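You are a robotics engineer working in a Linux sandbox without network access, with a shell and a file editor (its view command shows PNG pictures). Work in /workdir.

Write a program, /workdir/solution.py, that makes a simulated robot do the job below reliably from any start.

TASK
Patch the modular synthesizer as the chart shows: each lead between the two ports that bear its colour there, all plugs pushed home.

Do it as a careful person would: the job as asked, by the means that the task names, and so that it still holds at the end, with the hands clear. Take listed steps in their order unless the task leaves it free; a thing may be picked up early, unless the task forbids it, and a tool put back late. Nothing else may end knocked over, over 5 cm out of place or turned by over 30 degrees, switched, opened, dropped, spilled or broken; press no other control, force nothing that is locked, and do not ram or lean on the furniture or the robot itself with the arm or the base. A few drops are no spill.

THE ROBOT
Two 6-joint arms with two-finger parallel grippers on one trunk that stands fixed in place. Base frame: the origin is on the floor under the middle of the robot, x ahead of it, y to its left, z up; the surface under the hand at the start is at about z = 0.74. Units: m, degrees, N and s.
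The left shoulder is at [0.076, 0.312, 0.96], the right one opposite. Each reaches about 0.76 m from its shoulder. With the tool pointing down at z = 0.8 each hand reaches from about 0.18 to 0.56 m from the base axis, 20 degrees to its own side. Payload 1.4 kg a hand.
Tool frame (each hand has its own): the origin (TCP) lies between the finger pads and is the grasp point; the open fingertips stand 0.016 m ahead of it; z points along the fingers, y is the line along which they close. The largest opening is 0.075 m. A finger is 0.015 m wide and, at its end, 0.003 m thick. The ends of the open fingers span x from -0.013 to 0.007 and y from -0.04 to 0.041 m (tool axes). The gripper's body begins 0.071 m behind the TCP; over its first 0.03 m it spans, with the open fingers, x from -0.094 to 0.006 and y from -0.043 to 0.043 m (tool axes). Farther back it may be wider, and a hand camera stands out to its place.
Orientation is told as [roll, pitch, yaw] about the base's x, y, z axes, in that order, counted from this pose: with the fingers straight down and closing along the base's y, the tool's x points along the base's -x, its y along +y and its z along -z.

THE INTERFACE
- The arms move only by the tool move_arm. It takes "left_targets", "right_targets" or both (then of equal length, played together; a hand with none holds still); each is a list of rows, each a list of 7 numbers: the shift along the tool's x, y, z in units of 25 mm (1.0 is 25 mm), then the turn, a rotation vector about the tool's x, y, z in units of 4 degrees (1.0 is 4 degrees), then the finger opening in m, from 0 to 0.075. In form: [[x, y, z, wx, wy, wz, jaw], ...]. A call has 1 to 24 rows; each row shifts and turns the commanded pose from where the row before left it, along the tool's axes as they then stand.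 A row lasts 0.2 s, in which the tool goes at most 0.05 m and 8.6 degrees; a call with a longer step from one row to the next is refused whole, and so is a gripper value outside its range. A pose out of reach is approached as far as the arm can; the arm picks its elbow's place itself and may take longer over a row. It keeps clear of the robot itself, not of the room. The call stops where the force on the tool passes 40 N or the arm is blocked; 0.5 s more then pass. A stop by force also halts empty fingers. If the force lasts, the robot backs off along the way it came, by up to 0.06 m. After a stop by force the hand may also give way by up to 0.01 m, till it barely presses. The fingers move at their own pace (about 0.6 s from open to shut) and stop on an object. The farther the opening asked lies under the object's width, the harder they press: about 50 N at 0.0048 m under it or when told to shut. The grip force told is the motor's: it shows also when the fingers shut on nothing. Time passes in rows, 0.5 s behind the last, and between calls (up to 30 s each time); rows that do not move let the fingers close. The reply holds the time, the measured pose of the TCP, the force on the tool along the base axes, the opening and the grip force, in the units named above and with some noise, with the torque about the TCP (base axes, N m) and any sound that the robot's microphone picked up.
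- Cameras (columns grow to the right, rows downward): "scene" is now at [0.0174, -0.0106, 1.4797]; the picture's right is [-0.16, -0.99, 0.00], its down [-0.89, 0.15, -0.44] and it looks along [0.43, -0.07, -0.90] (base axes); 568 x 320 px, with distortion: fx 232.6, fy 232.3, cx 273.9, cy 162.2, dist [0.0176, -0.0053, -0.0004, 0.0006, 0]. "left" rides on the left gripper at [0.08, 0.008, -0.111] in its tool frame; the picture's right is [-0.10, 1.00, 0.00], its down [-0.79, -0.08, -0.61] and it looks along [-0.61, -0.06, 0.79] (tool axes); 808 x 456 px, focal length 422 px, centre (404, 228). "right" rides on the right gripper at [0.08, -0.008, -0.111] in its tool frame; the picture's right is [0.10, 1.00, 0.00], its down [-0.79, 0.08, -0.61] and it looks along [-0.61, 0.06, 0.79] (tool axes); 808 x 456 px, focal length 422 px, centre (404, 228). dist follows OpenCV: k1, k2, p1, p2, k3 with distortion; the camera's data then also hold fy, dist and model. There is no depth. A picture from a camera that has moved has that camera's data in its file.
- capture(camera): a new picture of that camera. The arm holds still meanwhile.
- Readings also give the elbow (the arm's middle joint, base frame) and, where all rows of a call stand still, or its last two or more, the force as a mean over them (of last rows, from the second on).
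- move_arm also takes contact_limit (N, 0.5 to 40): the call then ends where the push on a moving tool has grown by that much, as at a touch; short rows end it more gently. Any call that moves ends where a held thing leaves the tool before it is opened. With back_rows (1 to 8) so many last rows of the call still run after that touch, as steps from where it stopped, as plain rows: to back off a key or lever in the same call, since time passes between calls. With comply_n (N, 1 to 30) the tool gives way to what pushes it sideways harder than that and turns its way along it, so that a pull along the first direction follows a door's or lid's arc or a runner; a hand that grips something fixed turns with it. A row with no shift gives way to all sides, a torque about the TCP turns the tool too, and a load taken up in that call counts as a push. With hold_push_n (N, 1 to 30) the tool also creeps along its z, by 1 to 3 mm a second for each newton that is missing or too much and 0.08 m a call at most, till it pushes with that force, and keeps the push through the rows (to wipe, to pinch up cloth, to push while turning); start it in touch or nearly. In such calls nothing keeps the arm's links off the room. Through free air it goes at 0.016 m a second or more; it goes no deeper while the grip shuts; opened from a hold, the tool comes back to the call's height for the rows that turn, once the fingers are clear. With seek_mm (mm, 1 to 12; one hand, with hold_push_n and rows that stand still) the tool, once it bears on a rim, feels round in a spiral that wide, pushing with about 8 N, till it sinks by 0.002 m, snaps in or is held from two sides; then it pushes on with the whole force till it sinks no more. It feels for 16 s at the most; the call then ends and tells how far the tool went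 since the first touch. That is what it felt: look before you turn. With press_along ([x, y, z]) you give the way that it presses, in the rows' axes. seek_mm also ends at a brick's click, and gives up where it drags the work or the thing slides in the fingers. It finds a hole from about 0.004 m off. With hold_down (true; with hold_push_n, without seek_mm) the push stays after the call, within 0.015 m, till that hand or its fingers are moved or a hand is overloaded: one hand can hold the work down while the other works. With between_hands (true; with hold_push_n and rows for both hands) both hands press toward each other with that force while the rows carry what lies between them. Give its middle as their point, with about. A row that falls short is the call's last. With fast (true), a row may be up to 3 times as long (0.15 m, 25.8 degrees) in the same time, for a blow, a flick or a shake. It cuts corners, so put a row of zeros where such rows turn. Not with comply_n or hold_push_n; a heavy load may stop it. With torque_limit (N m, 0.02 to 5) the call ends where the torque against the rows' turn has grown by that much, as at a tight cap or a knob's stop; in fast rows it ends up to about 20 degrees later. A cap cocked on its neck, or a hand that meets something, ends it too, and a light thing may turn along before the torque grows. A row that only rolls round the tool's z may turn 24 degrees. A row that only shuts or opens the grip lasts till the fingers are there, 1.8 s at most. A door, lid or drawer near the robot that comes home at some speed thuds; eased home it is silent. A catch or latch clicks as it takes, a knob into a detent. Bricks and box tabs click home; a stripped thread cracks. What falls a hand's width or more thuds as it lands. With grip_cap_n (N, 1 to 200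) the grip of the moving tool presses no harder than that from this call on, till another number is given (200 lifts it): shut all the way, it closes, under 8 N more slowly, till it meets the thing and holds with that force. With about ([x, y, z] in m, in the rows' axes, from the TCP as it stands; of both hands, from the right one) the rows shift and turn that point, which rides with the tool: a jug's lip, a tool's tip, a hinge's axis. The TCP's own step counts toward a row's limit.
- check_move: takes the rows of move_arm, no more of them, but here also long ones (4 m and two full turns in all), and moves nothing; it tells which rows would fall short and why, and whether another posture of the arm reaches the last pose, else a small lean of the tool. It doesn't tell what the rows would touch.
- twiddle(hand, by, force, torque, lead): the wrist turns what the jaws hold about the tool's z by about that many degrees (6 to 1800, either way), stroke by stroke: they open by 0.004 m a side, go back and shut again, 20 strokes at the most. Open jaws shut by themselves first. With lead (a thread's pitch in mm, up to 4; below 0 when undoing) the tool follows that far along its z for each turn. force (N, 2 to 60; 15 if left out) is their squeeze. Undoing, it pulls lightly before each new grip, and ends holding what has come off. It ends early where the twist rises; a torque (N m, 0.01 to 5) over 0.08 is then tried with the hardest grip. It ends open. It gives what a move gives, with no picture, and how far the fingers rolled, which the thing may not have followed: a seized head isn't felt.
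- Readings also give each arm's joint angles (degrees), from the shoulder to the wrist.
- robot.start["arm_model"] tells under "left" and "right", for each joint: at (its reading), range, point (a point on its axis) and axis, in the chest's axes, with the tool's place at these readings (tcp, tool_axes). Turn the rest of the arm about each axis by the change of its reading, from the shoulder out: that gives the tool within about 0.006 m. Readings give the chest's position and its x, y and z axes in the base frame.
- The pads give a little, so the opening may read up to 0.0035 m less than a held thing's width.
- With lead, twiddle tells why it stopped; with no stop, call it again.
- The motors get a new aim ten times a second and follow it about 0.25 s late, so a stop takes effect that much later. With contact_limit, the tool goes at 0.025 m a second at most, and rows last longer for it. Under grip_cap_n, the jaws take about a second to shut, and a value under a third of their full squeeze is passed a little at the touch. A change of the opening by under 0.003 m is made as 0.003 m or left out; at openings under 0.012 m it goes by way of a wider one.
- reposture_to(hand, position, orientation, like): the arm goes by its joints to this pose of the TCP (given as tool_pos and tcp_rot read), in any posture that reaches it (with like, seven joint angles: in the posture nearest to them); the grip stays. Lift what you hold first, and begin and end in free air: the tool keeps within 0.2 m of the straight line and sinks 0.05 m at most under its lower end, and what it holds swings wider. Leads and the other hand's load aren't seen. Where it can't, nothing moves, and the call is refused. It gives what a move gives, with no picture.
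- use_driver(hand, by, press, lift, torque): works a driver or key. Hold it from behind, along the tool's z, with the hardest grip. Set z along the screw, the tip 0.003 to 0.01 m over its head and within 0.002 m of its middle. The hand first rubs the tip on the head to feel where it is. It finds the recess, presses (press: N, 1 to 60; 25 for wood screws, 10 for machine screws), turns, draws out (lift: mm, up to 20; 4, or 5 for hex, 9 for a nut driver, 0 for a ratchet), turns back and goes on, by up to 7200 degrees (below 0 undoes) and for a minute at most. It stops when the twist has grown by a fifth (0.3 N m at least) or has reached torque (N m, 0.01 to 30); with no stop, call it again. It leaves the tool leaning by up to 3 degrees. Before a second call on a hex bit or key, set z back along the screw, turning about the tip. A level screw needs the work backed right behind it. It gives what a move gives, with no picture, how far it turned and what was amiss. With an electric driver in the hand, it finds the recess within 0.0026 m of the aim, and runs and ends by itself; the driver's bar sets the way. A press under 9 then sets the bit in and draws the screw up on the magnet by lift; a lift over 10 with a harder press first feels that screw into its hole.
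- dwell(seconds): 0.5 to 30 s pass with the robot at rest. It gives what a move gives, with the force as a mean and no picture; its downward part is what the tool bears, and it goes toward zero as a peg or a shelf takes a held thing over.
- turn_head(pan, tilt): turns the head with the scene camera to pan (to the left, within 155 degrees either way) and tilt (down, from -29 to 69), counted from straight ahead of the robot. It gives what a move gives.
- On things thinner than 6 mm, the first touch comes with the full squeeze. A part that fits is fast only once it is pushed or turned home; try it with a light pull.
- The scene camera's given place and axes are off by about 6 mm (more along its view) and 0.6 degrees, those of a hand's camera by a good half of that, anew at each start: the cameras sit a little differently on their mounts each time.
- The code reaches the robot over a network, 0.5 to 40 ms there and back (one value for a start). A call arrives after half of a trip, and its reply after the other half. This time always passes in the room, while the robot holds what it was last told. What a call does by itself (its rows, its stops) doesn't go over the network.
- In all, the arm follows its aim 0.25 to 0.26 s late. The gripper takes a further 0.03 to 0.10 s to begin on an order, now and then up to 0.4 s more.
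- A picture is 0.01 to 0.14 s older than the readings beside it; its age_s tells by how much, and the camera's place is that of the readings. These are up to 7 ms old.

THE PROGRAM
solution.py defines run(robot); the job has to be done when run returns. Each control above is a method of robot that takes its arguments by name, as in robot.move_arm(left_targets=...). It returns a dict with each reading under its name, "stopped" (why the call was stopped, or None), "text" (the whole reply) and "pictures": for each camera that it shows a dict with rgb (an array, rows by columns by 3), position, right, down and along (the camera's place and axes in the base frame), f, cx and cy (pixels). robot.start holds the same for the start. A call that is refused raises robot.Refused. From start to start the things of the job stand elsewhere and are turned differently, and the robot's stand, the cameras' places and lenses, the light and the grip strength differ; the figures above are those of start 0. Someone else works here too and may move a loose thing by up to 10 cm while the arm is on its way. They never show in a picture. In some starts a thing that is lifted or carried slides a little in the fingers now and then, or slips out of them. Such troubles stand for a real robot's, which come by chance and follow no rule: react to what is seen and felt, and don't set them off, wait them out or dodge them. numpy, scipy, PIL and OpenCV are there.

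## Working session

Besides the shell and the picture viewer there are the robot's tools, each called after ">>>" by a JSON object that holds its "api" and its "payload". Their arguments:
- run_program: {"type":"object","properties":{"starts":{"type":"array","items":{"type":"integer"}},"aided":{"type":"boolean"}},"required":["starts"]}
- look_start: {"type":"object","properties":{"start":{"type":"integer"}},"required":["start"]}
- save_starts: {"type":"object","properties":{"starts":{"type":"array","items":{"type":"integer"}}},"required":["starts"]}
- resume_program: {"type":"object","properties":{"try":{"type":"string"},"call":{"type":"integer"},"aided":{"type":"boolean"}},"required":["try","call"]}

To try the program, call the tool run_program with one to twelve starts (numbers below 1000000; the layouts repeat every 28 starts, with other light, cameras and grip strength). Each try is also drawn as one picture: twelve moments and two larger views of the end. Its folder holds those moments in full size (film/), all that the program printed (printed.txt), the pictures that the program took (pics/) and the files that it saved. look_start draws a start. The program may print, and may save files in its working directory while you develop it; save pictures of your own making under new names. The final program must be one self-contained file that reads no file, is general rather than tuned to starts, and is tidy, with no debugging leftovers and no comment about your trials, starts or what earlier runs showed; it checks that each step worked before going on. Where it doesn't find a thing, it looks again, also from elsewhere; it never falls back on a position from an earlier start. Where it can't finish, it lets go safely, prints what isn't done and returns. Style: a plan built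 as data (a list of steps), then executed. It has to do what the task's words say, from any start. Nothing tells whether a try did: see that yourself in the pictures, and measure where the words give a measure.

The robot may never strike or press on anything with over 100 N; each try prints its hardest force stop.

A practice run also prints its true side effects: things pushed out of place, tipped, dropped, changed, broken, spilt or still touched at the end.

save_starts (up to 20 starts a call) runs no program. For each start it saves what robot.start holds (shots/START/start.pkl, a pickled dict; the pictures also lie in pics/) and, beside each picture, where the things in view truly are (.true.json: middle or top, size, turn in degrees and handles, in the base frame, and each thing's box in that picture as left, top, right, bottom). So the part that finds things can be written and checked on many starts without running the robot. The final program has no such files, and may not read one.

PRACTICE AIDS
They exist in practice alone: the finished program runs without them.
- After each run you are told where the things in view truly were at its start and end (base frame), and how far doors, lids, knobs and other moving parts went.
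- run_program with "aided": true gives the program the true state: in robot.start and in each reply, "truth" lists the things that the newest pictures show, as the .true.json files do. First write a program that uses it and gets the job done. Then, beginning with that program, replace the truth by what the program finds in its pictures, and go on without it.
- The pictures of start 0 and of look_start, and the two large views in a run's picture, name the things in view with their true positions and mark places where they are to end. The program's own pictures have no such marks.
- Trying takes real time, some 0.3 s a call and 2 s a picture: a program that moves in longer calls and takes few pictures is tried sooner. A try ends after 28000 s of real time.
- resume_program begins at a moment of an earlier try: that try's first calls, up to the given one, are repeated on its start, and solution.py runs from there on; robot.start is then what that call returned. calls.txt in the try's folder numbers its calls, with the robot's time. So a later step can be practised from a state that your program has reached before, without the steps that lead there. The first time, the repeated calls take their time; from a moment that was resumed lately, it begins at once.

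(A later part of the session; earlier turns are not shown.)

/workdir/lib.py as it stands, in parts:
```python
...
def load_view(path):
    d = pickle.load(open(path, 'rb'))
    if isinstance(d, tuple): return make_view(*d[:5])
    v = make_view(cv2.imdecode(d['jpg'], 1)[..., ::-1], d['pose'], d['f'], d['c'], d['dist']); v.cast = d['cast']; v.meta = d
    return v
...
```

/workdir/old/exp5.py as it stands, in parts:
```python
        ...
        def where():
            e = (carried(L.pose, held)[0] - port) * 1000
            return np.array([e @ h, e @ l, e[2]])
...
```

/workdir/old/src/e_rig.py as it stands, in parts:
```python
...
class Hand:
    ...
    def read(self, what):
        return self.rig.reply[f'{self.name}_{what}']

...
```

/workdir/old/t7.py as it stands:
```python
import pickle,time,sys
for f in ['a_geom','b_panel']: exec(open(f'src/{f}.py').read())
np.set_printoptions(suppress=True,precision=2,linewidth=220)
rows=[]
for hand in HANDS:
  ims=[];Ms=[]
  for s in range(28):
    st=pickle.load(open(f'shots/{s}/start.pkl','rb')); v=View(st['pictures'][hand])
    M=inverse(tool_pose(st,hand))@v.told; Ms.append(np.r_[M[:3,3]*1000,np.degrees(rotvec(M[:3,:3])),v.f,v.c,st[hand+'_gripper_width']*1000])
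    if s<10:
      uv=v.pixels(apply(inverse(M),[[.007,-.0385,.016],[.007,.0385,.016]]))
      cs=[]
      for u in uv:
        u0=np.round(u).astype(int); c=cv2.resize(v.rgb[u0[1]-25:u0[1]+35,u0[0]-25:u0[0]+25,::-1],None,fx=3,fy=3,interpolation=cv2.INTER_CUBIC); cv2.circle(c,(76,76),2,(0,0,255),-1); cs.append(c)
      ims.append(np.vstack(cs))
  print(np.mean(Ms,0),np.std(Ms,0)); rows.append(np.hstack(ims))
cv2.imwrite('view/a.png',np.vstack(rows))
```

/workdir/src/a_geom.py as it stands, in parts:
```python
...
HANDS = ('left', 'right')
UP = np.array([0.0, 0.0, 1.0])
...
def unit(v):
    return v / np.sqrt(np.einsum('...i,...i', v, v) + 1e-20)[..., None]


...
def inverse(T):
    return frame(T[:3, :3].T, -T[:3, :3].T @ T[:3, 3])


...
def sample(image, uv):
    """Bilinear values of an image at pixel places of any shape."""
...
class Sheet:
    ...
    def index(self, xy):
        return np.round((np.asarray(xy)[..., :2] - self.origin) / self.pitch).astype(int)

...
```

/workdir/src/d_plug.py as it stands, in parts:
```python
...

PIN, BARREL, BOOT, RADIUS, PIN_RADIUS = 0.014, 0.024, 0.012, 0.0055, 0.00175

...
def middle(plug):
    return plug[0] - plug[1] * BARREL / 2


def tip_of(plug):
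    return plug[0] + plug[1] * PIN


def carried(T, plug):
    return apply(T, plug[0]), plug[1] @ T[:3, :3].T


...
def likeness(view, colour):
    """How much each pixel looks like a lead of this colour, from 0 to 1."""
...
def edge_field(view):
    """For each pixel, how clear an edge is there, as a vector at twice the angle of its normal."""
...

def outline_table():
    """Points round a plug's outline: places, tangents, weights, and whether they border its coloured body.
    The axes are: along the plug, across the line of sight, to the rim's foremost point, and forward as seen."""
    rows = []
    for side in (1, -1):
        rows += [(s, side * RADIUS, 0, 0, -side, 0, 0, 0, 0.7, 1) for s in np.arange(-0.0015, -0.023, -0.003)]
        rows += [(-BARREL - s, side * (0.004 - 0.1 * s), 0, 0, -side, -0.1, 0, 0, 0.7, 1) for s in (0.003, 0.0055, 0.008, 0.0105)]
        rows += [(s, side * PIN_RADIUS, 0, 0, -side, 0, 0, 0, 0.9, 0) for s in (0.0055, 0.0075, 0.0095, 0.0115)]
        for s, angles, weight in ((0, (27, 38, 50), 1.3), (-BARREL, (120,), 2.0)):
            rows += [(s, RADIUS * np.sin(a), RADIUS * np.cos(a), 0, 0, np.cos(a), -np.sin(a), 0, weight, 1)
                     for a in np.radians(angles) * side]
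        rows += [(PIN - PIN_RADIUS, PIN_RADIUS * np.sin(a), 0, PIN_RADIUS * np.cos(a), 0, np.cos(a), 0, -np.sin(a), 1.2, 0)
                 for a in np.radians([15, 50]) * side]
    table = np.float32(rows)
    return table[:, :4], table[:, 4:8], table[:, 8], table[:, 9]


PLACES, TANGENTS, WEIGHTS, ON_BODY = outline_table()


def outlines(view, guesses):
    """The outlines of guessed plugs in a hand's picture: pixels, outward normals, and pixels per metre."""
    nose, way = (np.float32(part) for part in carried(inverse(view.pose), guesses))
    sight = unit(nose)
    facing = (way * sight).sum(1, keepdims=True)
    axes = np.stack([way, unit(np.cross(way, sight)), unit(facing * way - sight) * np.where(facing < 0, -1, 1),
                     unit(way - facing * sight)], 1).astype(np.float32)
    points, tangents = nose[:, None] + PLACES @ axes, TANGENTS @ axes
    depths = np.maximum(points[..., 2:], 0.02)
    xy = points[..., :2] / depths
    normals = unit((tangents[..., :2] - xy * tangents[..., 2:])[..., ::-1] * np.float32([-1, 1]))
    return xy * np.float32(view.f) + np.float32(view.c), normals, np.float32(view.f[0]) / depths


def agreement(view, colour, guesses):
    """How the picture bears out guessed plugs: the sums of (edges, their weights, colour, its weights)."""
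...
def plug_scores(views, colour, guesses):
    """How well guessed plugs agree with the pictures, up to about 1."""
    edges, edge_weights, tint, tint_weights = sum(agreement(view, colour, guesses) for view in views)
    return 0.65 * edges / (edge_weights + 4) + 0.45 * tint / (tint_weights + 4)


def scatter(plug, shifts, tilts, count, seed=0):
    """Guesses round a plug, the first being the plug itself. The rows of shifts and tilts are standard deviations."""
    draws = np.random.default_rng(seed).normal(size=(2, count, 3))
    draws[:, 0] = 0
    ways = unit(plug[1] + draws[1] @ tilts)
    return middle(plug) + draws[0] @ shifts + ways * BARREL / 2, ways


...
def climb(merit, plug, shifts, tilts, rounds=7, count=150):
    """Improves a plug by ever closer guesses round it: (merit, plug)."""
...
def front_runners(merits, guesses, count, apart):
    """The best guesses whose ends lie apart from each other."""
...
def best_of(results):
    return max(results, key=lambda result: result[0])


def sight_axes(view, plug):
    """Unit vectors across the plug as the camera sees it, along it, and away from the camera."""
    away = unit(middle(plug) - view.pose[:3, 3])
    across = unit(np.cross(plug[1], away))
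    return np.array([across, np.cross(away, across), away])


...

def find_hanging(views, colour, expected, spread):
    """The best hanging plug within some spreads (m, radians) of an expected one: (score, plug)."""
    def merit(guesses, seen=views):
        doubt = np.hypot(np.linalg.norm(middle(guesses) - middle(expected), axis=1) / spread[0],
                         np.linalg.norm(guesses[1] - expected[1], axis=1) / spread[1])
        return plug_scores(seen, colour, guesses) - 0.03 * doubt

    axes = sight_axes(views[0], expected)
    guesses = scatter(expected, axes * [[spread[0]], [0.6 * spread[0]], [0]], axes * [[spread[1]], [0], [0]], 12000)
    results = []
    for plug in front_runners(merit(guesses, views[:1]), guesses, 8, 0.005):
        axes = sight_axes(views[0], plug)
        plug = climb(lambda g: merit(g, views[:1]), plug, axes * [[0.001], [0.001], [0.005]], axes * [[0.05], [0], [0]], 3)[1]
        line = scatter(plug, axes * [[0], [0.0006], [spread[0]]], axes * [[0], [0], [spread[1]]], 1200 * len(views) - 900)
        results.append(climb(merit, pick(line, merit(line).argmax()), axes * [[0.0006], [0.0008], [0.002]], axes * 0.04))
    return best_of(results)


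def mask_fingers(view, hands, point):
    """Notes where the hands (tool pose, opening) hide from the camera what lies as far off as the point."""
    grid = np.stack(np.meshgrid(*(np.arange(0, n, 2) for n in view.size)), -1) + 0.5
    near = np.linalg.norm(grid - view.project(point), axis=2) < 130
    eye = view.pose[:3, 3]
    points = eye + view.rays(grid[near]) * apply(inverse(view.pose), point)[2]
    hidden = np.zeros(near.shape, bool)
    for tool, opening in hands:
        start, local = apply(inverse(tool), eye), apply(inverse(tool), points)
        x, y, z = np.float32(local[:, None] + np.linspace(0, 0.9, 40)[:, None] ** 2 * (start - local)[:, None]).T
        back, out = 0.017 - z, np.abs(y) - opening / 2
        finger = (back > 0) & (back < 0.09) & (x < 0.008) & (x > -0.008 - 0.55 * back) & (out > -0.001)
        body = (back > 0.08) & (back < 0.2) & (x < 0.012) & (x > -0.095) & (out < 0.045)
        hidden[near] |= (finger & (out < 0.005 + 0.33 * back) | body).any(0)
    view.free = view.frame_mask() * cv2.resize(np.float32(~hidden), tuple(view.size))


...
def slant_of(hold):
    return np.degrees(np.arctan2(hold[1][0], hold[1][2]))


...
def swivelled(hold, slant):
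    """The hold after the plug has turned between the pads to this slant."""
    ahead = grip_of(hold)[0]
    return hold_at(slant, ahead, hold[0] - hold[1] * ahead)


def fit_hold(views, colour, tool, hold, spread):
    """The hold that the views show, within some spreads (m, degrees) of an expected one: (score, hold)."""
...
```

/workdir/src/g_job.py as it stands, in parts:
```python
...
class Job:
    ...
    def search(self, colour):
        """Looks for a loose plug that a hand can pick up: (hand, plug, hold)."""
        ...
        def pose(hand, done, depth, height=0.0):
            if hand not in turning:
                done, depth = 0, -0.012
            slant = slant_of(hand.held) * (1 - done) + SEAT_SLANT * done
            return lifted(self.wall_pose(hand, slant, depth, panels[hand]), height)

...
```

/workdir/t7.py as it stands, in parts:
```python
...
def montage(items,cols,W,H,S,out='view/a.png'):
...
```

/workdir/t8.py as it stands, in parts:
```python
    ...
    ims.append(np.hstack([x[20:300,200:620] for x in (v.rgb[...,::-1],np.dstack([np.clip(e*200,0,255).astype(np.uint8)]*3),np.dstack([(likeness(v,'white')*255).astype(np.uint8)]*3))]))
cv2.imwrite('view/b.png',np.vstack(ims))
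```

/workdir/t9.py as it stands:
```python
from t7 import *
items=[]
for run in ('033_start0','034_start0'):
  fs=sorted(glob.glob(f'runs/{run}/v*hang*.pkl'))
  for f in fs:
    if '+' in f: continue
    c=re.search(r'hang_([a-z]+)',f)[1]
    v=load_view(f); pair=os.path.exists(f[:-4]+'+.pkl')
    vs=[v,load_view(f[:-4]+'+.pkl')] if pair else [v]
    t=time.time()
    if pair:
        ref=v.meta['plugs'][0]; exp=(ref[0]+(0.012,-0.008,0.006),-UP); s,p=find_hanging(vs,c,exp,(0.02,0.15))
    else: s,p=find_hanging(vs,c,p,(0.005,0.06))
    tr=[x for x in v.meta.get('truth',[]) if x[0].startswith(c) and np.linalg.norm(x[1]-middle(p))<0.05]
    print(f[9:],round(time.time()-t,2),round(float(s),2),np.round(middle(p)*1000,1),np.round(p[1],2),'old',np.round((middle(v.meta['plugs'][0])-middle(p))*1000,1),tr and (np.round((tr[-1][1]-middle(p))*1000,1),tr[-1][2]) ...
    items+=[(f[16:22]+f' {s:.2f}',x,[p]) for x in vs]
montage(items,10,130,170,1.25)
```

View /workdir/view/a.png

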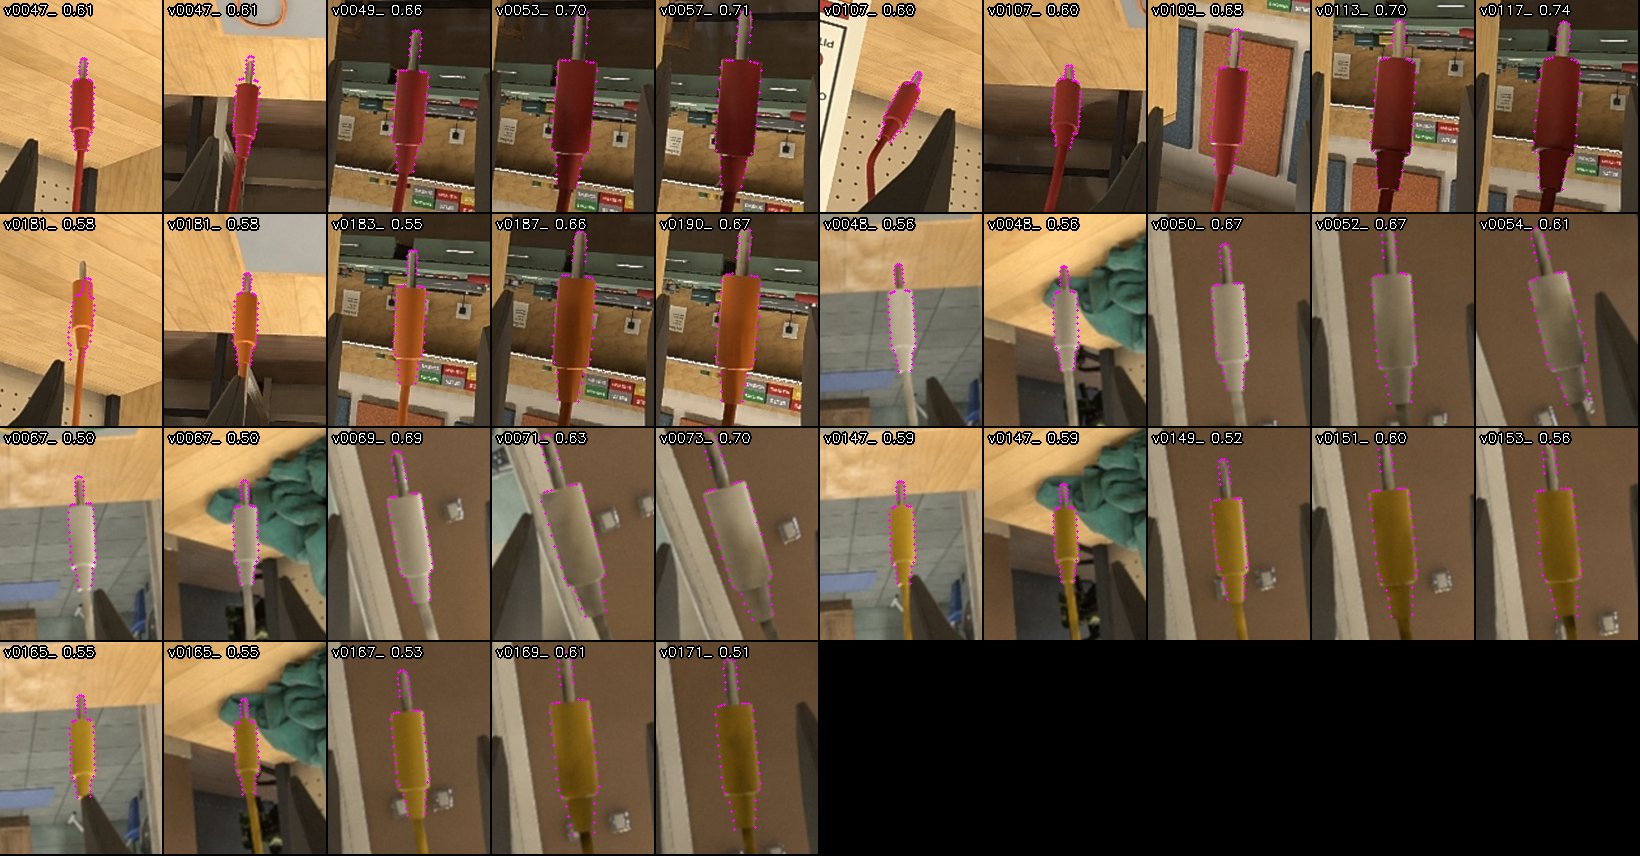

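```bash
cd /workdir && cat > t10.py <<'E'
from t7 import *
import lib
def prof(v,c,p):
    # offsets of gradient peak along normals
    uv,n,sc=[x[0] for x in outlines(v,(p[0][None],p[1][None]))]
    st=np.arange(-4,4.01,.25); rgb=cv2.GaussianBlur(v.rgb.astype(np.float32),(0,0),.5)
    line=uv[:,None]+st[:,None]*n[:,None]
    g=np.linalg.norm(sample(rgb,line+n[:,None]*.7)-sample(rgb,line-n[:,None]*.7),axis=2)
    off=st[g.argmax(1)]/sc[:,0]*1000
    o=off.reshape(2,-1); 
    return ' '.join(f'{nm} {np.median(o[0,a:b]):+.2f}/{np.median(o[1,a:b]):+.2f}' for nm,a,b in (('barrel',0,8),('boot',8,12),('pin',12,16),('rim',16,19),('sh',19,20),('end',20,22)))
for f in ['033_start0/v0053_hang_red','033_start0/v0057_hang_red','033_start0/v0190_hang_orange','034_start0/v0151_hang_yellow','034_start0/v0169_hang_yellow','033_start0/v0033_loose_red','034_start0/v0133_loose_yellow','034_start0/v0035_loose_white']:
    v=load_view(f'runs/{f}.pkl'); c=f.split('_')[-1]; p=v.meta['plugs'][0]
    print(f,prof(v,c,p))
    ax=sight_axes(v,p); out=[]
    for d in (-9,-6,-3,0,3,6):
        q=(p[0]+ax[2]*d/1000,p[1])
        def m(g):
            a=agreement(v,c,g); return a[0]/a[1]
        s,q=climb(m,q,ax*[[.0004],[.0006],[0]],ax*[[.02],[0],[0]])
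        a=agreement(v,c,(q[0][None],q[1][None]))[:,0]
        out.append(f'{s:.3f}/{a[2]/a[3]:.2f}')
    print('   ',*out)
E
python3 t10.py
```

```text
033_start0/v0053_hang_red barrel +0.09/-0.22 boot +0.09/+0.14 pin +0.18/-0.70 rim -0.09/+0.00 sh +1.28/+1.01 end -0.04/-0.09
    0.389/0.80 0.414/0.90 0.490/0.89 0.499/0.88 0.469/0.89 0.442/0.90
033_start0/v0057_hang_red barrel +0.30/-0.13 boot +0.09/+0.13 pin +0.09/-0.61 rim +0.00/+0.00 sh -1.43/+1.43 end +0.00/+0.00
    0.419/0.67 0.442/0.91 0.509/0.93 0.552/0.88 0.525/0.89 0.493/0.91
033_start0/v0190_hang_orange barrel +0.09/-0.09 boot +0.09/-0.04 pin +0.00/+0.09 rim -0.09/-0.17 sh +1.46/+1.46 end -0.22/-0.18
    0.449/0.71 0.489/0.68 0.537/0.95 0.545/0.92 0.512/0.86 0.499/0.89
034_start0/v0151_hang_yellow barrel -0.23/-0.09 boot -0.05/+0.00 pin -1.28/-0.13 rim +0.00/+0.09 sh +1.45/+1.09 end -0.61/-0.13
    0.451/0.93 0.447/0.98 0.430/0.94 0.399/1.00 0.383/0.98 0.355/0.96
034_start0/v0169_hang_yellow barrel +0.09/+0.32 boot +0.05/+0.00 pin -1.32/-0.31 rim +0.17/+0.26 sh -1.49/-1.49 end -0.22/-0.17
    0.383/0.85 0.405/0.82 0.425/0.81 0.406/0.83 0.392/0.83 0.335/0.89
033_start0/v0033_loose_red barrel -0.05/-0.44 boot +0.00/+0.30 pin -0.54/-1.51 rim -0.10/+0.29 sh +1.61/-0.71 end -0.10/-1.31
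    0.361/0.89 0.387/0.90 0.392/0.91 0.382/0.92 0.382/0.89 0.388/0.89
034_start0/v0133_loose_yellow barrel +0.10/+0.05 boot +0.19/+0.05 pin -1.00/-1.05 rim +0.09/+0.19 sh +1.58/+1.58 end -0.52/-0.57
    0.499/0.89 0.543/0.96 0.553/0.96 0.554/0.93 0.535/0.90 0.498/0.90
034_start0/v0035_loose_white barrel +0.20/+0.25 boot +0.36/+0.36 pin -1.10/-0.90 rim +0.10/+0.10 sh +1.03/+1.13 end -0.70/-0.30
    0.608/0.47 0.631/0.47 0.627/0.47 0.587/0.47 0.549/0.45 0.522/0.43
```

```bash
cd /workdir && cat > t11.py <<'E'
from t7 import *
items=[]
for f in ['033_start0/v0057_hang_red','033_start0/v0190_hang_orange','034_start0/v0151_hang_yellow','034_start0/v0133_loose_yellow','034_start0/v0035_loose_white']:
    v=load_view(f'runs/{f}.pkl'); c=f.split('_')[-1]; p=v.meta['plugs'][0]
    items.append((f,v,[p]))
montage(items,5,64,170,5)
E
python3 t11.py
```

```text
(no output)
```

View /workdir/view/a.png

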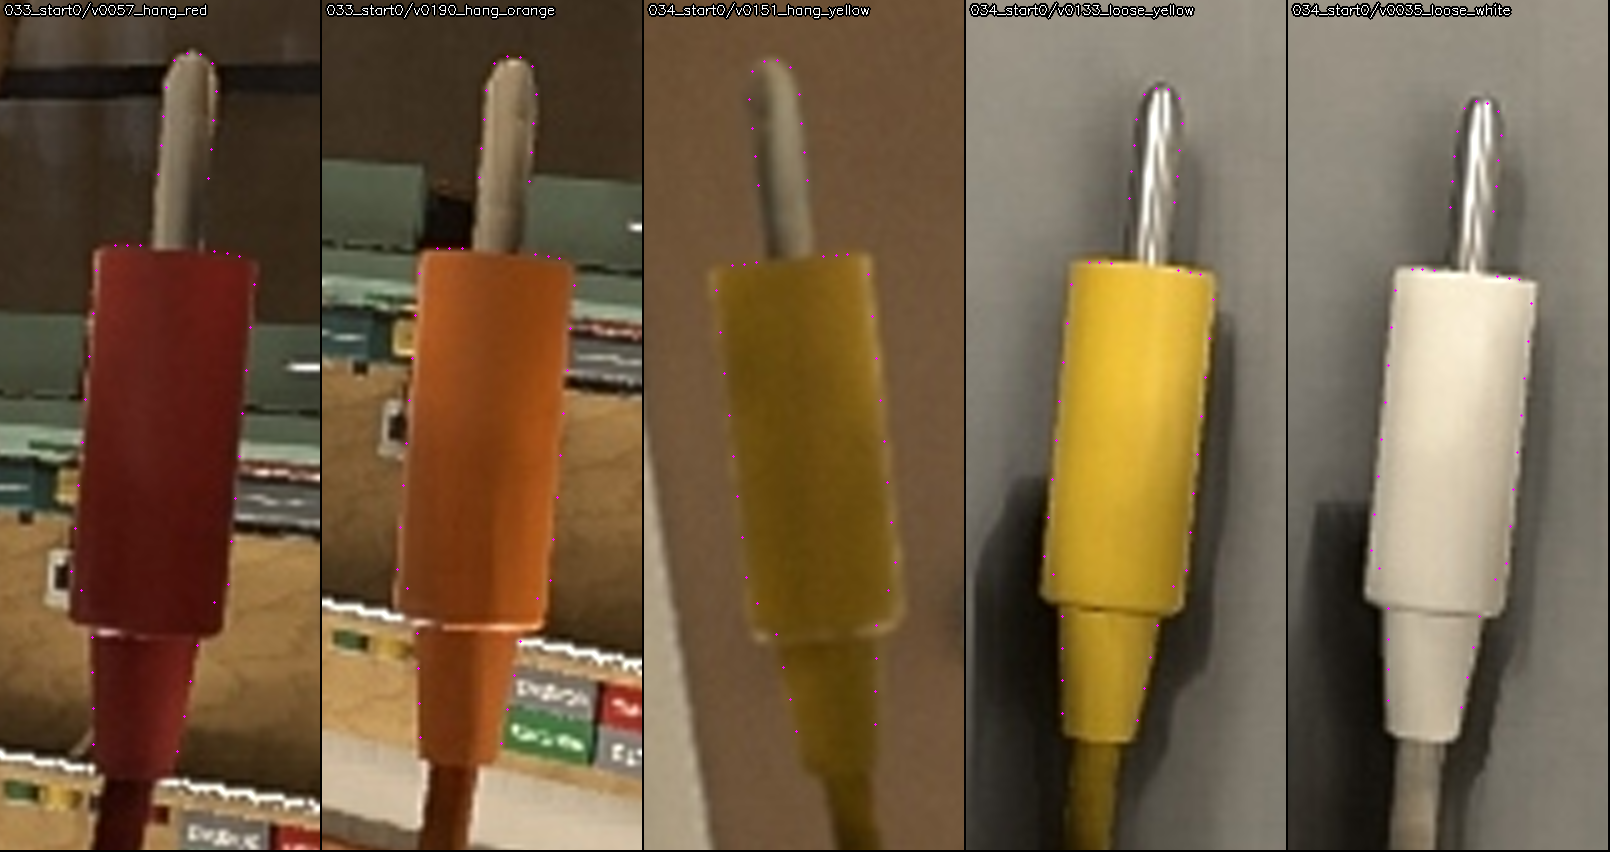

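```bash
cd /workdir && python3 - <<'E'
s=open('src/d_plug.py').read()
s=s.replace("PIN, BARREL, BOOT, RADIUS, PIN_RADIUS = 0.014, 0.024, 0.012, 0.0055, 0.00175","PIN, BARREL, RADIUS, PIN_RADIUS = 0.014, 0.026, 0.0055, 0.00175")
a=s.index('def outline_table'); b=s.index('PLACES, TANGENTS')
s=s[:a]+'''def outline_table():
    """Points round a plug's outline: places, tangents, weights, and whether they border its coloured body. The axes
    are: along the plug, across the line of sight, to the rim's foremost point, to its nearest, and forward as seen."""
    along, across, foremost, nearest, forward = np.eye(5)
    rows = []

    def arc(centre, radius, toward, angles, weight, on_body):
        for a in np.radians(np.r_[angles, np.negative(angles)]):
            rows.append((centre * along + radius * (np.sin(a) * across + np.cos(a) * toward),
                         np.cos(a) * across - np.sin(a) * toward, weight, on_body))

    for side in (1, -1):
        rows += [(-s * along + side * RADIUS * across, -side * along, 0.7, 1) for s in np.arange(0.002, BARREL, 0.0032)]
        rows += [(-(BARREL + s) * along + side * (0.0042 - 0.12 * s) * across, -side * along - 0.12 * across, 0.7, 1)
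                 for s in (0.003, 0.006, 0.009)]
        rows += [(s * along + side * PIN_RADIUS * across, -side * along, 0.9, 0) for s in (0.0055, 0.0075, 0.0095, 0.0115)]
    arc(0, RADIUS, foremost, (27, 38, 50), 1.3, 1)
    arc(-BARREL, RADIUS, foremost, (122,), 1.5, 1)
    arc(-BARREL, RADIUS, nearest, (12, 35), 1.0, 0)
    arc(PIN - PIN_RADIUS, PIN_RADIUS, forward, (15, 50), 1.2, 0)
    return (np.float32(column) for column in zip(*rows))


'''+s[b:]
old=s[s.index("    axes = np.stack([way, unit(np.cross(way, sight))"):s.index("    points, tangents = nose")]
s=s.replace(old,"""    nearest = unit(facing * way - sight)
    axes = np.stack([way, unit(np.cross(way, sight)), np.where(facing < 0, -nearest, nearest), nearest,
                     unit(way - facing * sight)], 1)
""")
open('src/d_plug.py','w').write(s)
E
sed -i 's/^    print(f,prof(v,c,p))/    print(f)/' t10.py; python3 t10.py; python3 t9.py
```

```text
033_start0/v0053_hang_red
    0.289/0.52 0.378/0.84 0.528/0.96 0.551/0.98 0.573/0.98 0.487/0.97
033_start0/v0057_hang_red
    0.356/0.70 0.392/0.77 0.508/0.93 0.560/0.98 0.556/0.99 0.509/0.97
033_start0/v0190_hang_orange
    0.347/0.81 0.424/0.75 0.469/0.90 0.552/0.99 0.611/0.99 0.550/0.98
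034_start0/v0151_hang_yellow
    0.374/0.92 0.449/0.93 0.443/0.91 0.470/1.00 0.429/1.00 0.382/1.00
034_start0/v0169_hang_yellow
    0.369/0.90 0.441/0.92 0.426/0.92 0.434/0.93 0.388/0.92 0.365/0.90
033_start0/v0033_loose_red
    0.387/0.96 0.431/0.98 0.446/0.98 0.434/0.97 0.408/0.94 0.399/0.93
034_start0/v0133_loose_yellow
    0.380/0.86 0.484/0.90 0.570/0.96 0.581/0.97 0.591/0.94 0.543/0.93
034_start0/v0035_loose_white
    0.568/0.50 0.624/0.50 0.639/0.49 0.632/0.47 0.564/0.47 0.501/0.46
start0/v0047_hang_red.pkl 0.73 0.57 [364.4 206.6 936.8] [-0.01 -0.07 -1.  ] old [ 0.2  0.1 -0.2] []
start0/v0049_hang_red.pkl 0.36 0.69 [369.8 213.6 934.5] [-0.03 -0.12 -0.99] old [-3.2 -6.   1.1] []
start0/v0053_hang_red.pkl 0.37 0.75 [368.5 213.8 934.8] [-0.04 -0.14 -0.99] old [-1.1 -2.1  0.4] []
start0/v0057_hang_red.pkl 0.36 0.75 [368.5 213.9 935.2] [-0.05 -0.16 -0.99] old [-1.2 -2.4  0.5] []
start0/v0107_hang_red.pkl 0.71 0.54 [374.4 167.1 963.4] [ 0.18  0.37 -0.91] old [0.  0.  0.4] []
start0/v0109_hang_red.pkl 0.37 0.7 [379.4 175.  964.6] [ 0.18  0.36 -0.91] old [-1.6 -3.  -0.5] []
start0/v0113_hang_red.pkl 0.35 0.69 [380.2 177.9 962.1] [ 0.16  0.33 -0.93] old [-1.4 -2.7  2.7] []
start0/v0117_hang_red.pkl 0.34 0.75 [382.3 179.1 961.3] [ 0.16  0.32 -0.94] old [-1.7 -3.   1.3] []
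start0/v0181_hang_orange.pkl 0.66 0.55 [369.8 196.3 930. ] [ 0.07  0.1  -0.99] old [ 0.1  0.8 -0. ] []
start0/v0183_hang_orange.pkl 0.34 0.58 [373.8 210.7 922.6] [ 0.12  0.11 -0.99] old [-3.8 -6.8  0.7] []
start0/v0187_hang_orange.pkl 0.34 0.67 [375.2 208.7 921.3] [ 0.11  0.08 -0.99] old [-0.8 -1.6  0.7] []
start0/v0190_hang_orange.pkl 0.34 0.69 [377.1 211.9 920.6] [ 0.07  0.   -1.  ] old [-1.3 -2.4  0.2] []
start0/v0048_hang_white.pkl 0.67 0.57 [ 364.  -211.4  931.8] [ 0.01  0.04 -1.  ] old [ 0.2 -0.3  0.6] []
start0/v0050_hang_white.pkl 0.34 0.68 [ 364.4 -210.4  930.6] [ 0.01  0.04 -1.  ] old [ 0.2 -0.3  0.5] []
start0/v0052_hang_white.pkl 0.33 0.69 [ 364.8 -211.   930.7] [ 0.01  0.03 -1.  ] old [-12.2  -5.8  -7.1] []
start0/v0054_hang_white.pkl 0.33 0.62 [ 361.7 -213.8  929.3] [ 0.06  0.05 -1.  ] old [-18.   -8.9  -9.7] []
start0/v0067_hang_white.pkl 0.67 0.53 [ 368.8 -206.8  930.5] [ 0.04  0.05 -1.  ] old [ 9.3 -6.6 -5. ] []
start0/v0069_hang_white.pkl 0.35 0.67 [ 371.3 -208.4  928.7] [ 0.05  0.05 -1.  ] old [10.7 -3.3  2.6] []
start0/v0071_hang_white.pkl 0.33 0.58 [ 371.3 -211.6  928.8] [ 0.04  0.04 -1.  ] old [ 2.2 -4.4  7.7] []
start0/v0073_hang_white.pkl 0.34 0.7 [ 370.8 -210.7  928.7] [ 0.05  0.04 -1.  ] old [ 2.8 -4.7 -1.2] []
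start0/v0147_hang_yellow.pkl 0.65 0.52 [ 373.  -213.5  931.7] [ 0.06 -0.01 -1.  ] old [-0.2  0.2  0.2] (array([ 4. , -5.5, -3.7]), 3)
start0/v0149_hang_yellow.pkl 0.33 0.5 [ 377.1 -217.3  929.8] [ 0.07 -0.02 -1.  ] old [ 0.4 -0.5  0.5] (array([-0.1, -1.7, -1.8]), 3)
start0/v0151_hang_yellow.pkl 0.33 0.61 [ 377.5 -218.1  929.7] [ 0.08 -0.02 -1.  ] old [ 1.8 -3.2 -0. ] (array([ 0.5, -2.9, -1.7]), 3)
start0/v0153_hang_yellow.pkl 0.33 0.55 [ 383.1 -225.9  931.4] [ 0.01  0.04 -1.  ] old [ 2.4 -4.9 -0.8] (array([ 2.9, -6.1, -2.4]), 5)
start0/v0165_hang_yellow.pkl 0.67 0.49 [ 374.6 -217.   933.3] [ 0.06 -0.02 -1.  ] old [-0.4  0.3 -0.8] (array([ 2.4, -5. , -5.3]), 3)
start0/v0167_hang_yellow.pkl 0.34 0.54 [ 377.5 -221.6  930.3] [ 0.06 -0.02 -1.  ] old [ 1.1 -2.2 -0.1] (array([-0.5, -0.4, -2.3]), 3)
start0/v0169_hang_yellow.pkl 0.33 0.61 [ 378.4 -225.3  929.3] [ 0.04 -0.01 -1.  ] old [ 1.8 -3.6 -0.3] (array([ 3.6, -1.7, -1.3]), 3)
start0/v0171_hang_yellow.pkl 0.34 0.53 [ 389.4 -240.   933.2] [ 0.01  0.04 -1.  ] old [-2.9  5.6  1.7] (array([ 2.6, -2. , -1.2]), 5)
```

```bash
cd /workdir && python3 - <<'E'
s=open('src/d_plug.py').read()
a=s.index('def find_hanging'); b=s.index('def mask_fingers')
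s=s[:a]+'''def find_hanging(view, colour, expected, spread):
    """The best hanging plug within some spreads (m, radians) of an expected one: (score, plug). Its size tells how far off it is."""
    def merit(guesses):
        doubts = np.c_[(middle(guesses) - middle(expected)) / spread[0], (guesses[1] - expected[1]) / spread[1]]
        return plug_scores([view], colour, guesses) - 0.02 * np.linalg.norm(doubts, axis=1)

    axes = sight_axes(view, expected)
    guesses = scatter(expected, axes * spread[0] * [[1.2], [0.7], [0.7]], axes * [[spread[1]], [0], [0]], int(1e6 * spread[0]))
    results = []
    for plug in front_runners(merit(guesses), guesses, 8, 0.005):
        axes = sight_axes(view, plug)
        results.append(climb(merit, plug, axes * [[0.001], [0.0015], [0.008]], axes * [[0.05], [0], [0.1]], 9))
    return best_of(results)


'''+s[b:]
open('src/d_plug.py','w').write(s)
E
cat > t9.py <<'E'
from t7 import *
items=[]
for run in ('033_start0','034_start0'):
  fs=sorted(glob.glob(f'runs/{run}/v*hang*.pkl'))
  for f in fs:
    c=re.search(r'hang_([a-z]+)',f)[1]
    v=load_view(f); pair=os.path.exists(f[:-4].strip('+')+'+.pkl')
    t=time.time()
    if pair:
        ref=v.meta['plugs'][0]; exp=(ref[0]+(0.018,-0.012,0.008),-UP); s,p=find_hanging(v,c,exp,(0.02,0.15)); dt=time.time()-t
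        uv=outlines(v,(p[0][None],p[1][None]))[0][0]; keep=v.free.copy(); e=edge_field(v).copy(); l=likeness(v,c).copy()
        m=np.zeros(v.gray.shape,np.uint8); cv2.fillConvexPoly(m,cv2.convexHull(uv.astype(np.int32)),1); m=cv2.dilate(m,np.ones((9,9)))>0
        v.maps['edges'][m]=0; v.maps[c][m]=0; false=find_hanging(v,c,exp,(0.02,0.15))[0]
    else: s,p=find_hanging(v,c,p,(0.006,0.06)); false=0; dt=time.time()-t
    tr=[x for x in v.meta.get('truth',[]) if x[0].startswith(c) and np.linalg.norm(x[1]-middle(p))<0.05]
    print(f[9:],round(dt,2),round(float(s),2),round(float(false),2),np.round(middle(p)*1000,1),np.round(p[1],2),'old',np.round((middle(v.meta['plugs'][0])-middle(p))*1000,1),tr and (np.round((tr[-1][1]-middle(p))*1000,1),tr[-1][2]))
    items+=[(f[16:22]+f' {s:.2f}',v,[p])]
montage(items,10,130,170,1.25)
E
python3 t9.py
cat > t12.py <<'E'
from t7 import *
items=[]
for run in sys.argv[1].split(','):
  for f in sorted(glob.glob(f'runs/{run}/v*.pkl')):
    m=re.search(r'(before|after|seat)_([a-z]+)_(left|right)\.pkl',f)
    if not m or not re.search(sys.argv[2],f): continue
    c=m[2]; k=HANDS.index(m[3]); vs=[load_view(f),load_view(f[:-4]+'+.pkl')]
    tools=[v.pose@inverse(cam) for v,cam in zip(vs,vs[0].meta['cams'])]
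    old=carried(inverse(tools[k]),vs[0].meta['plugs'][0])
    t=time.time()
    for v in vs: mask_fingers(v,[(T,w[1]) for T,w in zip(tools,vs[0].meta['tools'])],middle(vs[0].meta['plugs'][0]))
    out=[]
    for dx,dz,da in ((0.002,0.002,6),(-0.002,-0.002,-6)):
        exp=swivelled((old[0]+(dx,0,dz),old[1]),slant_of(old)+da)
        s,h=fit_hold(vs,c,tools[k],exp,(0.003,9)); out.append(f'{s:.2f} {np.round(tip_of(h)*1000,1)} {slant_of(h):.1f}')
    p=carried(tools[k],h)
    tr=[x for x in vs[0].meta.get('truth',[]) if x[0].startswith(c) and np.linalg.norm(x[1]-middle(p))<0.05]
    print(f[16:-4],round((time.time()-t)/2,2),*out,'| old',np.round(tip_of(old)*1000,1),round(slant_of(old),1),'tilt',round(np.degrees(np.arccos(-p[1][2])),1),tr and tr[-1][2],sep='  ')
    items+=[(f[16:22]+f' {s:.2f}',v,[p]) for v in (vs[k],vs[1-k])]
montage(items[:40],8,100,110,2.1,'view/b.png')
E
python3 t12.py 033_start0,034_start0 'white|v00[67]|v019'
```

```text
start0/v0047_hang_red+.pkl 0.53 0.76 0.25 [365.7 214.6 935. ] [-0.01 -0.04 -1.  ] old [-1.1 -7.8  1.6] []
start0/v0047_hang_red.pkl 0.44 0.83 0.3 [377.6 215.6 927.6] [-0.04 -0.1  -0.99] old [-13.   -8.8   9. ] []
start0/v0049_hang_red.pkl 0.29 0.72 0.0 [370.2 214.5 934.5] [-0.03 -0.12 -0.99] old [-3.6 -6.9  1.1] []
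start0/v0053_hang_red.pkl 0.32 0.76 0.0 [368.4 213.6 934.7] [-0.04 -0.15 -0.99] old [-1.  -1.9  0.5] []
start0/v0057_hang_red.pkl 0.3 0.76 0.0 [368.7 214.  935.2] [-0.05 -0.16 -0.99] old [-1.3 -2.5  0.5] []
start0/v0107_hang_red+.pkl 0.47 0.67 0.21 [381.1 184.8 955.9] [ 0.15  0.28 -0.95] old [ -6.7 -17.6   7.9] []
start0/v0107_hang_red.pkl 0.55 0.71 0.23 [398.3 178.2 951.4] [ 0.12  0.35 -0.93] old [-23.9 -11.   12.4] []
start0/v0109_hang_red.pkl 0.35 0.68 0.0 [380.  176.1 964.8] [ 0.17  0.34 -0.93] old [-2.2 -4.1 -0.8] []
start0/v0113_hang_red.pkl 0.31 0.72 0.0 [380.6 178.5 962.1] [ 0.15  0.31 -0.94] old [-1.7 -3.4  2.6] []
start0/v0117_hang_red.pkl 0.25 0.77 0.0 [382.5 179.4 961.3] [ 0.15  0.31 -0.94] old [-1.9 -3.3  1.3] []
start0/v0181_hang_orange+.pkl 0.59 0.8 0.13 [372.4 208.7 923.4] [ 0.06  0.04 -1.  ] old [ -2.4 -11.6   6.5] []
start0/v0181_hang_orange.pkl 0.62 0.81 0.25 [380.4 202.2 915.1] [ 0.05 -0.07 -1.  ] old [-10.5  -5.2  14.8] []
start0/v0183_hang_orange.pkl 0.4 0.63 0.0 [376.9 216.7 922.4] [-0.01 -0.14 -0.99] old [ -6.9 -12.8   1. ] []
start0/v0187_hang_orange.pkl 0.39 0.74 0.0 [378.6 214.8 921.2] [-0.01 -0.13 -0.99] old [-4.3 -7.7  0.8] []
start0/v0190_hang_orange.pkl 0.39 0.77 0.0 [378.5 214.6 920.3] [-0.01 -0.13 -0.99] old [-2.7 -5.   0.5] []
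start0/v0048_hang_white+.pkl 0.56 0.59 0.35 [ 363.5 -211.1  931.8] [ 0.05  0.01 -1.  ] old [ 0.6 -0.7  0.7] []
start0/v0048_hang_white.pkl 0.36 0.53 0.39 [ 364.6 -215.6  929.8] [ 0.01 -0.   -1.  ] old [-0.5  3.9  2.7] []
start0/v0050_hang_white.pkl 0.36 0.68 0.0 [ 365.4 -212.1  930.2] [ 0.04 -0.01 -1.  ] old [-0.8  1.5  1. ] []
start0/v0052_hang_white.pkl 0.38 0.69 0.0 [ 365.  -211.3  930.7] [ 0.03  0.01 -1.  ] old [-12.3  -5.4  -7.1] []
start0/v0054_hang_white.pkl 0.44 0.64 0.0 [ 361.6 -213.6  929.3] [ 0.07  0.04 -1.  ] old [-17.9  -9.1  -9.7] []
start0/v0067_hang_white+.pkl 0.65 0.61 0.35 [ 367.9 -206.1  930.5] [ 0.09  0.01 -1.  ] old [10.3 -7.3 -5. ] []
start0/v0067_hang_white.pkl 0.66 0.46 0.4 [ 370.  -213.2  928.9] [ 0.04  0.01 -1.  ] old [ 8.2 -0.2 -3.3] []
start0/v0069_hang_white.pkl 0.43 0.67 0.0 [ 371.7 -209.1  928.8] [ 0.05  0.05 -1.  ] old [10.3 -2.6  2.4] []
start0/v0071_hang_white.pkl 0.29 0.59 0.0 [ 371.3 -211.6  928.8] [ 0.04  0.04 -1.  ] old [ 2.2 -4.4  7.7] []
start0/v0073_hang_white.pkl 0.32 0.7 0.0 [ 370.7 -210.5  928.7] [ 0.05  0.04 -1.  ] old [ 2.9 -4.8 -1.2] []
start0/v0147_hang_yellow+.pkl 0.65 0.63 0.23 [ 396.7 -232.7  920.1] [-0.07  0.11 -0.99] old [-23.9  19.4  11.7] (array([-19.7,  13.7,   7.9]), 3)
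start0/v0147_hang_yellow.pkl 0.7 0.63 0.21 [ 378.4 -241.1  920.4] [ 0.03  0.15 -0.99] old [-5.6 27.8 11.4] (array([-1.4, 22.1,  7.6]), 3)
start0/v0149_hang_yellow.pkl 0.44 0.53 0.0 [ 380.4 -224.2  929.7] [ 0.    0.16 -0.99] old [-2.9  6.3  0.5] (array([-3.4,  5.2, -1.7]), 3)
start0/v0151_hang_yellow.pkl 0.46 0.66 0.0 [ 379.4 -221.9  929.5] [-0.01  0.14 -0.99] old [-0.2  0.6  0.1] (array([-1.4,  0.9, -1.5]), 3)
start0/v0153_hang_yellow.pkl 0.43 0.64 0.0 [ 385.6 -230.7  930.3] [-0.05  0.15 -0.99] old [-0.2 -0.1  0.3] (array([ 0.4, -1.3, -1.3]), 5)
start0/v0165_hang_yellow+.pkl 0.62 0.61 0.25 [ 393.2 -232.   922.6] [ 0.    0.05 -1.  ] old [-19.   15.3   9.9] (array([-16.2,  10. ,   5.4]), 3)
start0/v0165_hang_yellow.pkl 0.44 0.64 0.13 [ 381.3 -250.6  919.4] [ 0.03  0.14 -0.99] old [-7.1 33.9 13.2] (array([-4.3, 28.6,  8.6]), 3)
start0/v0167_hang_yellow.pkl 0.41 0.53 0.0 [ 379.6 -226.   930.1] [-0.01  0.14 -0.99] old [-0.9  2.2  0.1] (array([-2.6,  4. , -2.1]), 3)
start0/v0169_hang_yellow.pkl 0.44 0.67 0.0 [ 379.7 -228.   928.9] [-0.02  0.13 -0.99] old [ 0.5 -1.   0.1] (array([ 2.3,  1. , -0.9]), 3)
start0/v0171_hang_yellow.pkl 0.45 0.62 0.0 [ 391.1 -242.7  932.6] [-0.07  0.17 -0.98] old [-4.6  8.4  2.3] (array([ 0.9,  0.7, -0.6]), 5)
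v0062_before_red_left  0.53  0.68 [18.2 -0.4 27.9] 56.2  0.67 [18.1 -0.4 27.9] 56.1  | old  [17.8 -0.3 27.6]  56.4  tilt  44.5  []
v0062_before_red_right  0.41  0.45 [17.4  0.  23. ] 55.6  0.46 [17.1  0.1 23. ] 49.5  | old  [18.3  0.2 23. ]  56.0  tilt  37.0  []
v0071_after_red_left  0.54  0.67 [ 4.  -0.3 38.8] 20.8  0.68 [ 4.  -0.3 38.9] 20.8  | old  [ 4.1 -0.2 38.7]  21.7  tilt  9.3  []
v0071_after_red_right  0.53  0.55 [ 8.6  0.  30.9] 32.4  0.55 [ 8.6  0.1 30.9] 32.0  | old  [ 8.5  0.1 31. ]  30.7  tilt  19.9  []
v0074_seat_red_left  0.52  0.63 [ 4.2 -0.3 38.6] 22.4  0.63 [ 4.2 -0.2 38.6] 22.2  | old  [ 4.1 -0.3 38.6]  22.1  tilt  0.8  []
v0074_seat_red_right  0.49  0.56 [ 8.7  0.  30.8] 32.1  0.56 [ 8.6  0.  30.5] 31.2  | old  [ 8.5 -0.  30.7]  31.6  tilt  13.2  []
v0195_before_orange_left  0.37  0.70 [17.8 -0.5 28.1] 55.9  0.70 [17.8 -0.5 28.2] 55.5  | old  [17.8 -0.5 28.1]  56.1  tilt  43.7  []
v0195_before_orange_right  0.51  0.71 [21.  -0.  28.7] 57.3  0.71 [21.  -0.  28.6] 57.3  | old  [21.1 -0.1 28.3]  58.0  tilt  45.2  []
v0080_before_white_left  0.52  0.53 [25.4 -0.2 16.6] 71.0  0.52 [25.5 -0.1 16.6] 70.6  | old  [21.8 -0.7 27.3]  57.1  tilt  58.3  []
v0080_before_white_right  0.5  0.58 [17.8  0.2 28.2] 56.2  0.56 [17.7  0.2 28.2] 56.0  | old  [17.6  0.2 27.9]  52.5  tilt  43.7  []
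v0088_after_white_left  0.45  0.60 [ 8.9 -0.2 34.1] 27.0  0.61 [ 8.9 -0.2 34.1] 27.2  | old  [ 5.8 -0.6 39.4]  20.4  tilt  15.3  []
v0088_after_white_right  0.4  0.51 [ 5.4  0.1 38.8] 24.6  0.51 [ 5.3  0.1 38.7] 24.3  | old  [ 5.  -0.  38.6]  24.1  tilt  12.3  []
v0091_seat_white_left  0.5  0.56 [ 8.6  0.  33.9] 25.2  0.58 [ 8.5 -0.  33.9] 24.9  | old  [ 6.3 -0.4 38.2]  21.3  tilt  4.4  []
v0091_seat_white_right  0.51  0.61 [ 6.9  0.1 38.3] 28.6  0.59 [ 6.9  0.1 38.3] 28.3  | old  [ 5.8  0.2 38.1]  24.8  tilt  10.6  []
v0105_seat_white_left  0.52  0.45 [ 9.1 -0.1 34.2] 26.9  0.46 [ 9.  -0.1 34.3] 26.7  | old  [ 7.5 -0.4 36.8]  23.0  tilt  6.3  []
v0105_seat_white_right  0.45  0.55 [ 5.4  0.1 38.6] 24.8  0.55 [ 7.5 -0.1 33.6] 21.6  | old  [ 6.4 -0.  35.7]  25.7  tilt  3.9  []
v0119_seat_white_right  0.48  0.57 [ 5.3  0.2 38.5] 23.9  0.56 [ 5.4  0.2 38.4] 23.9  | old  [ 5.4  0.3 37.9]  24.8  tilt  1.6  []
```

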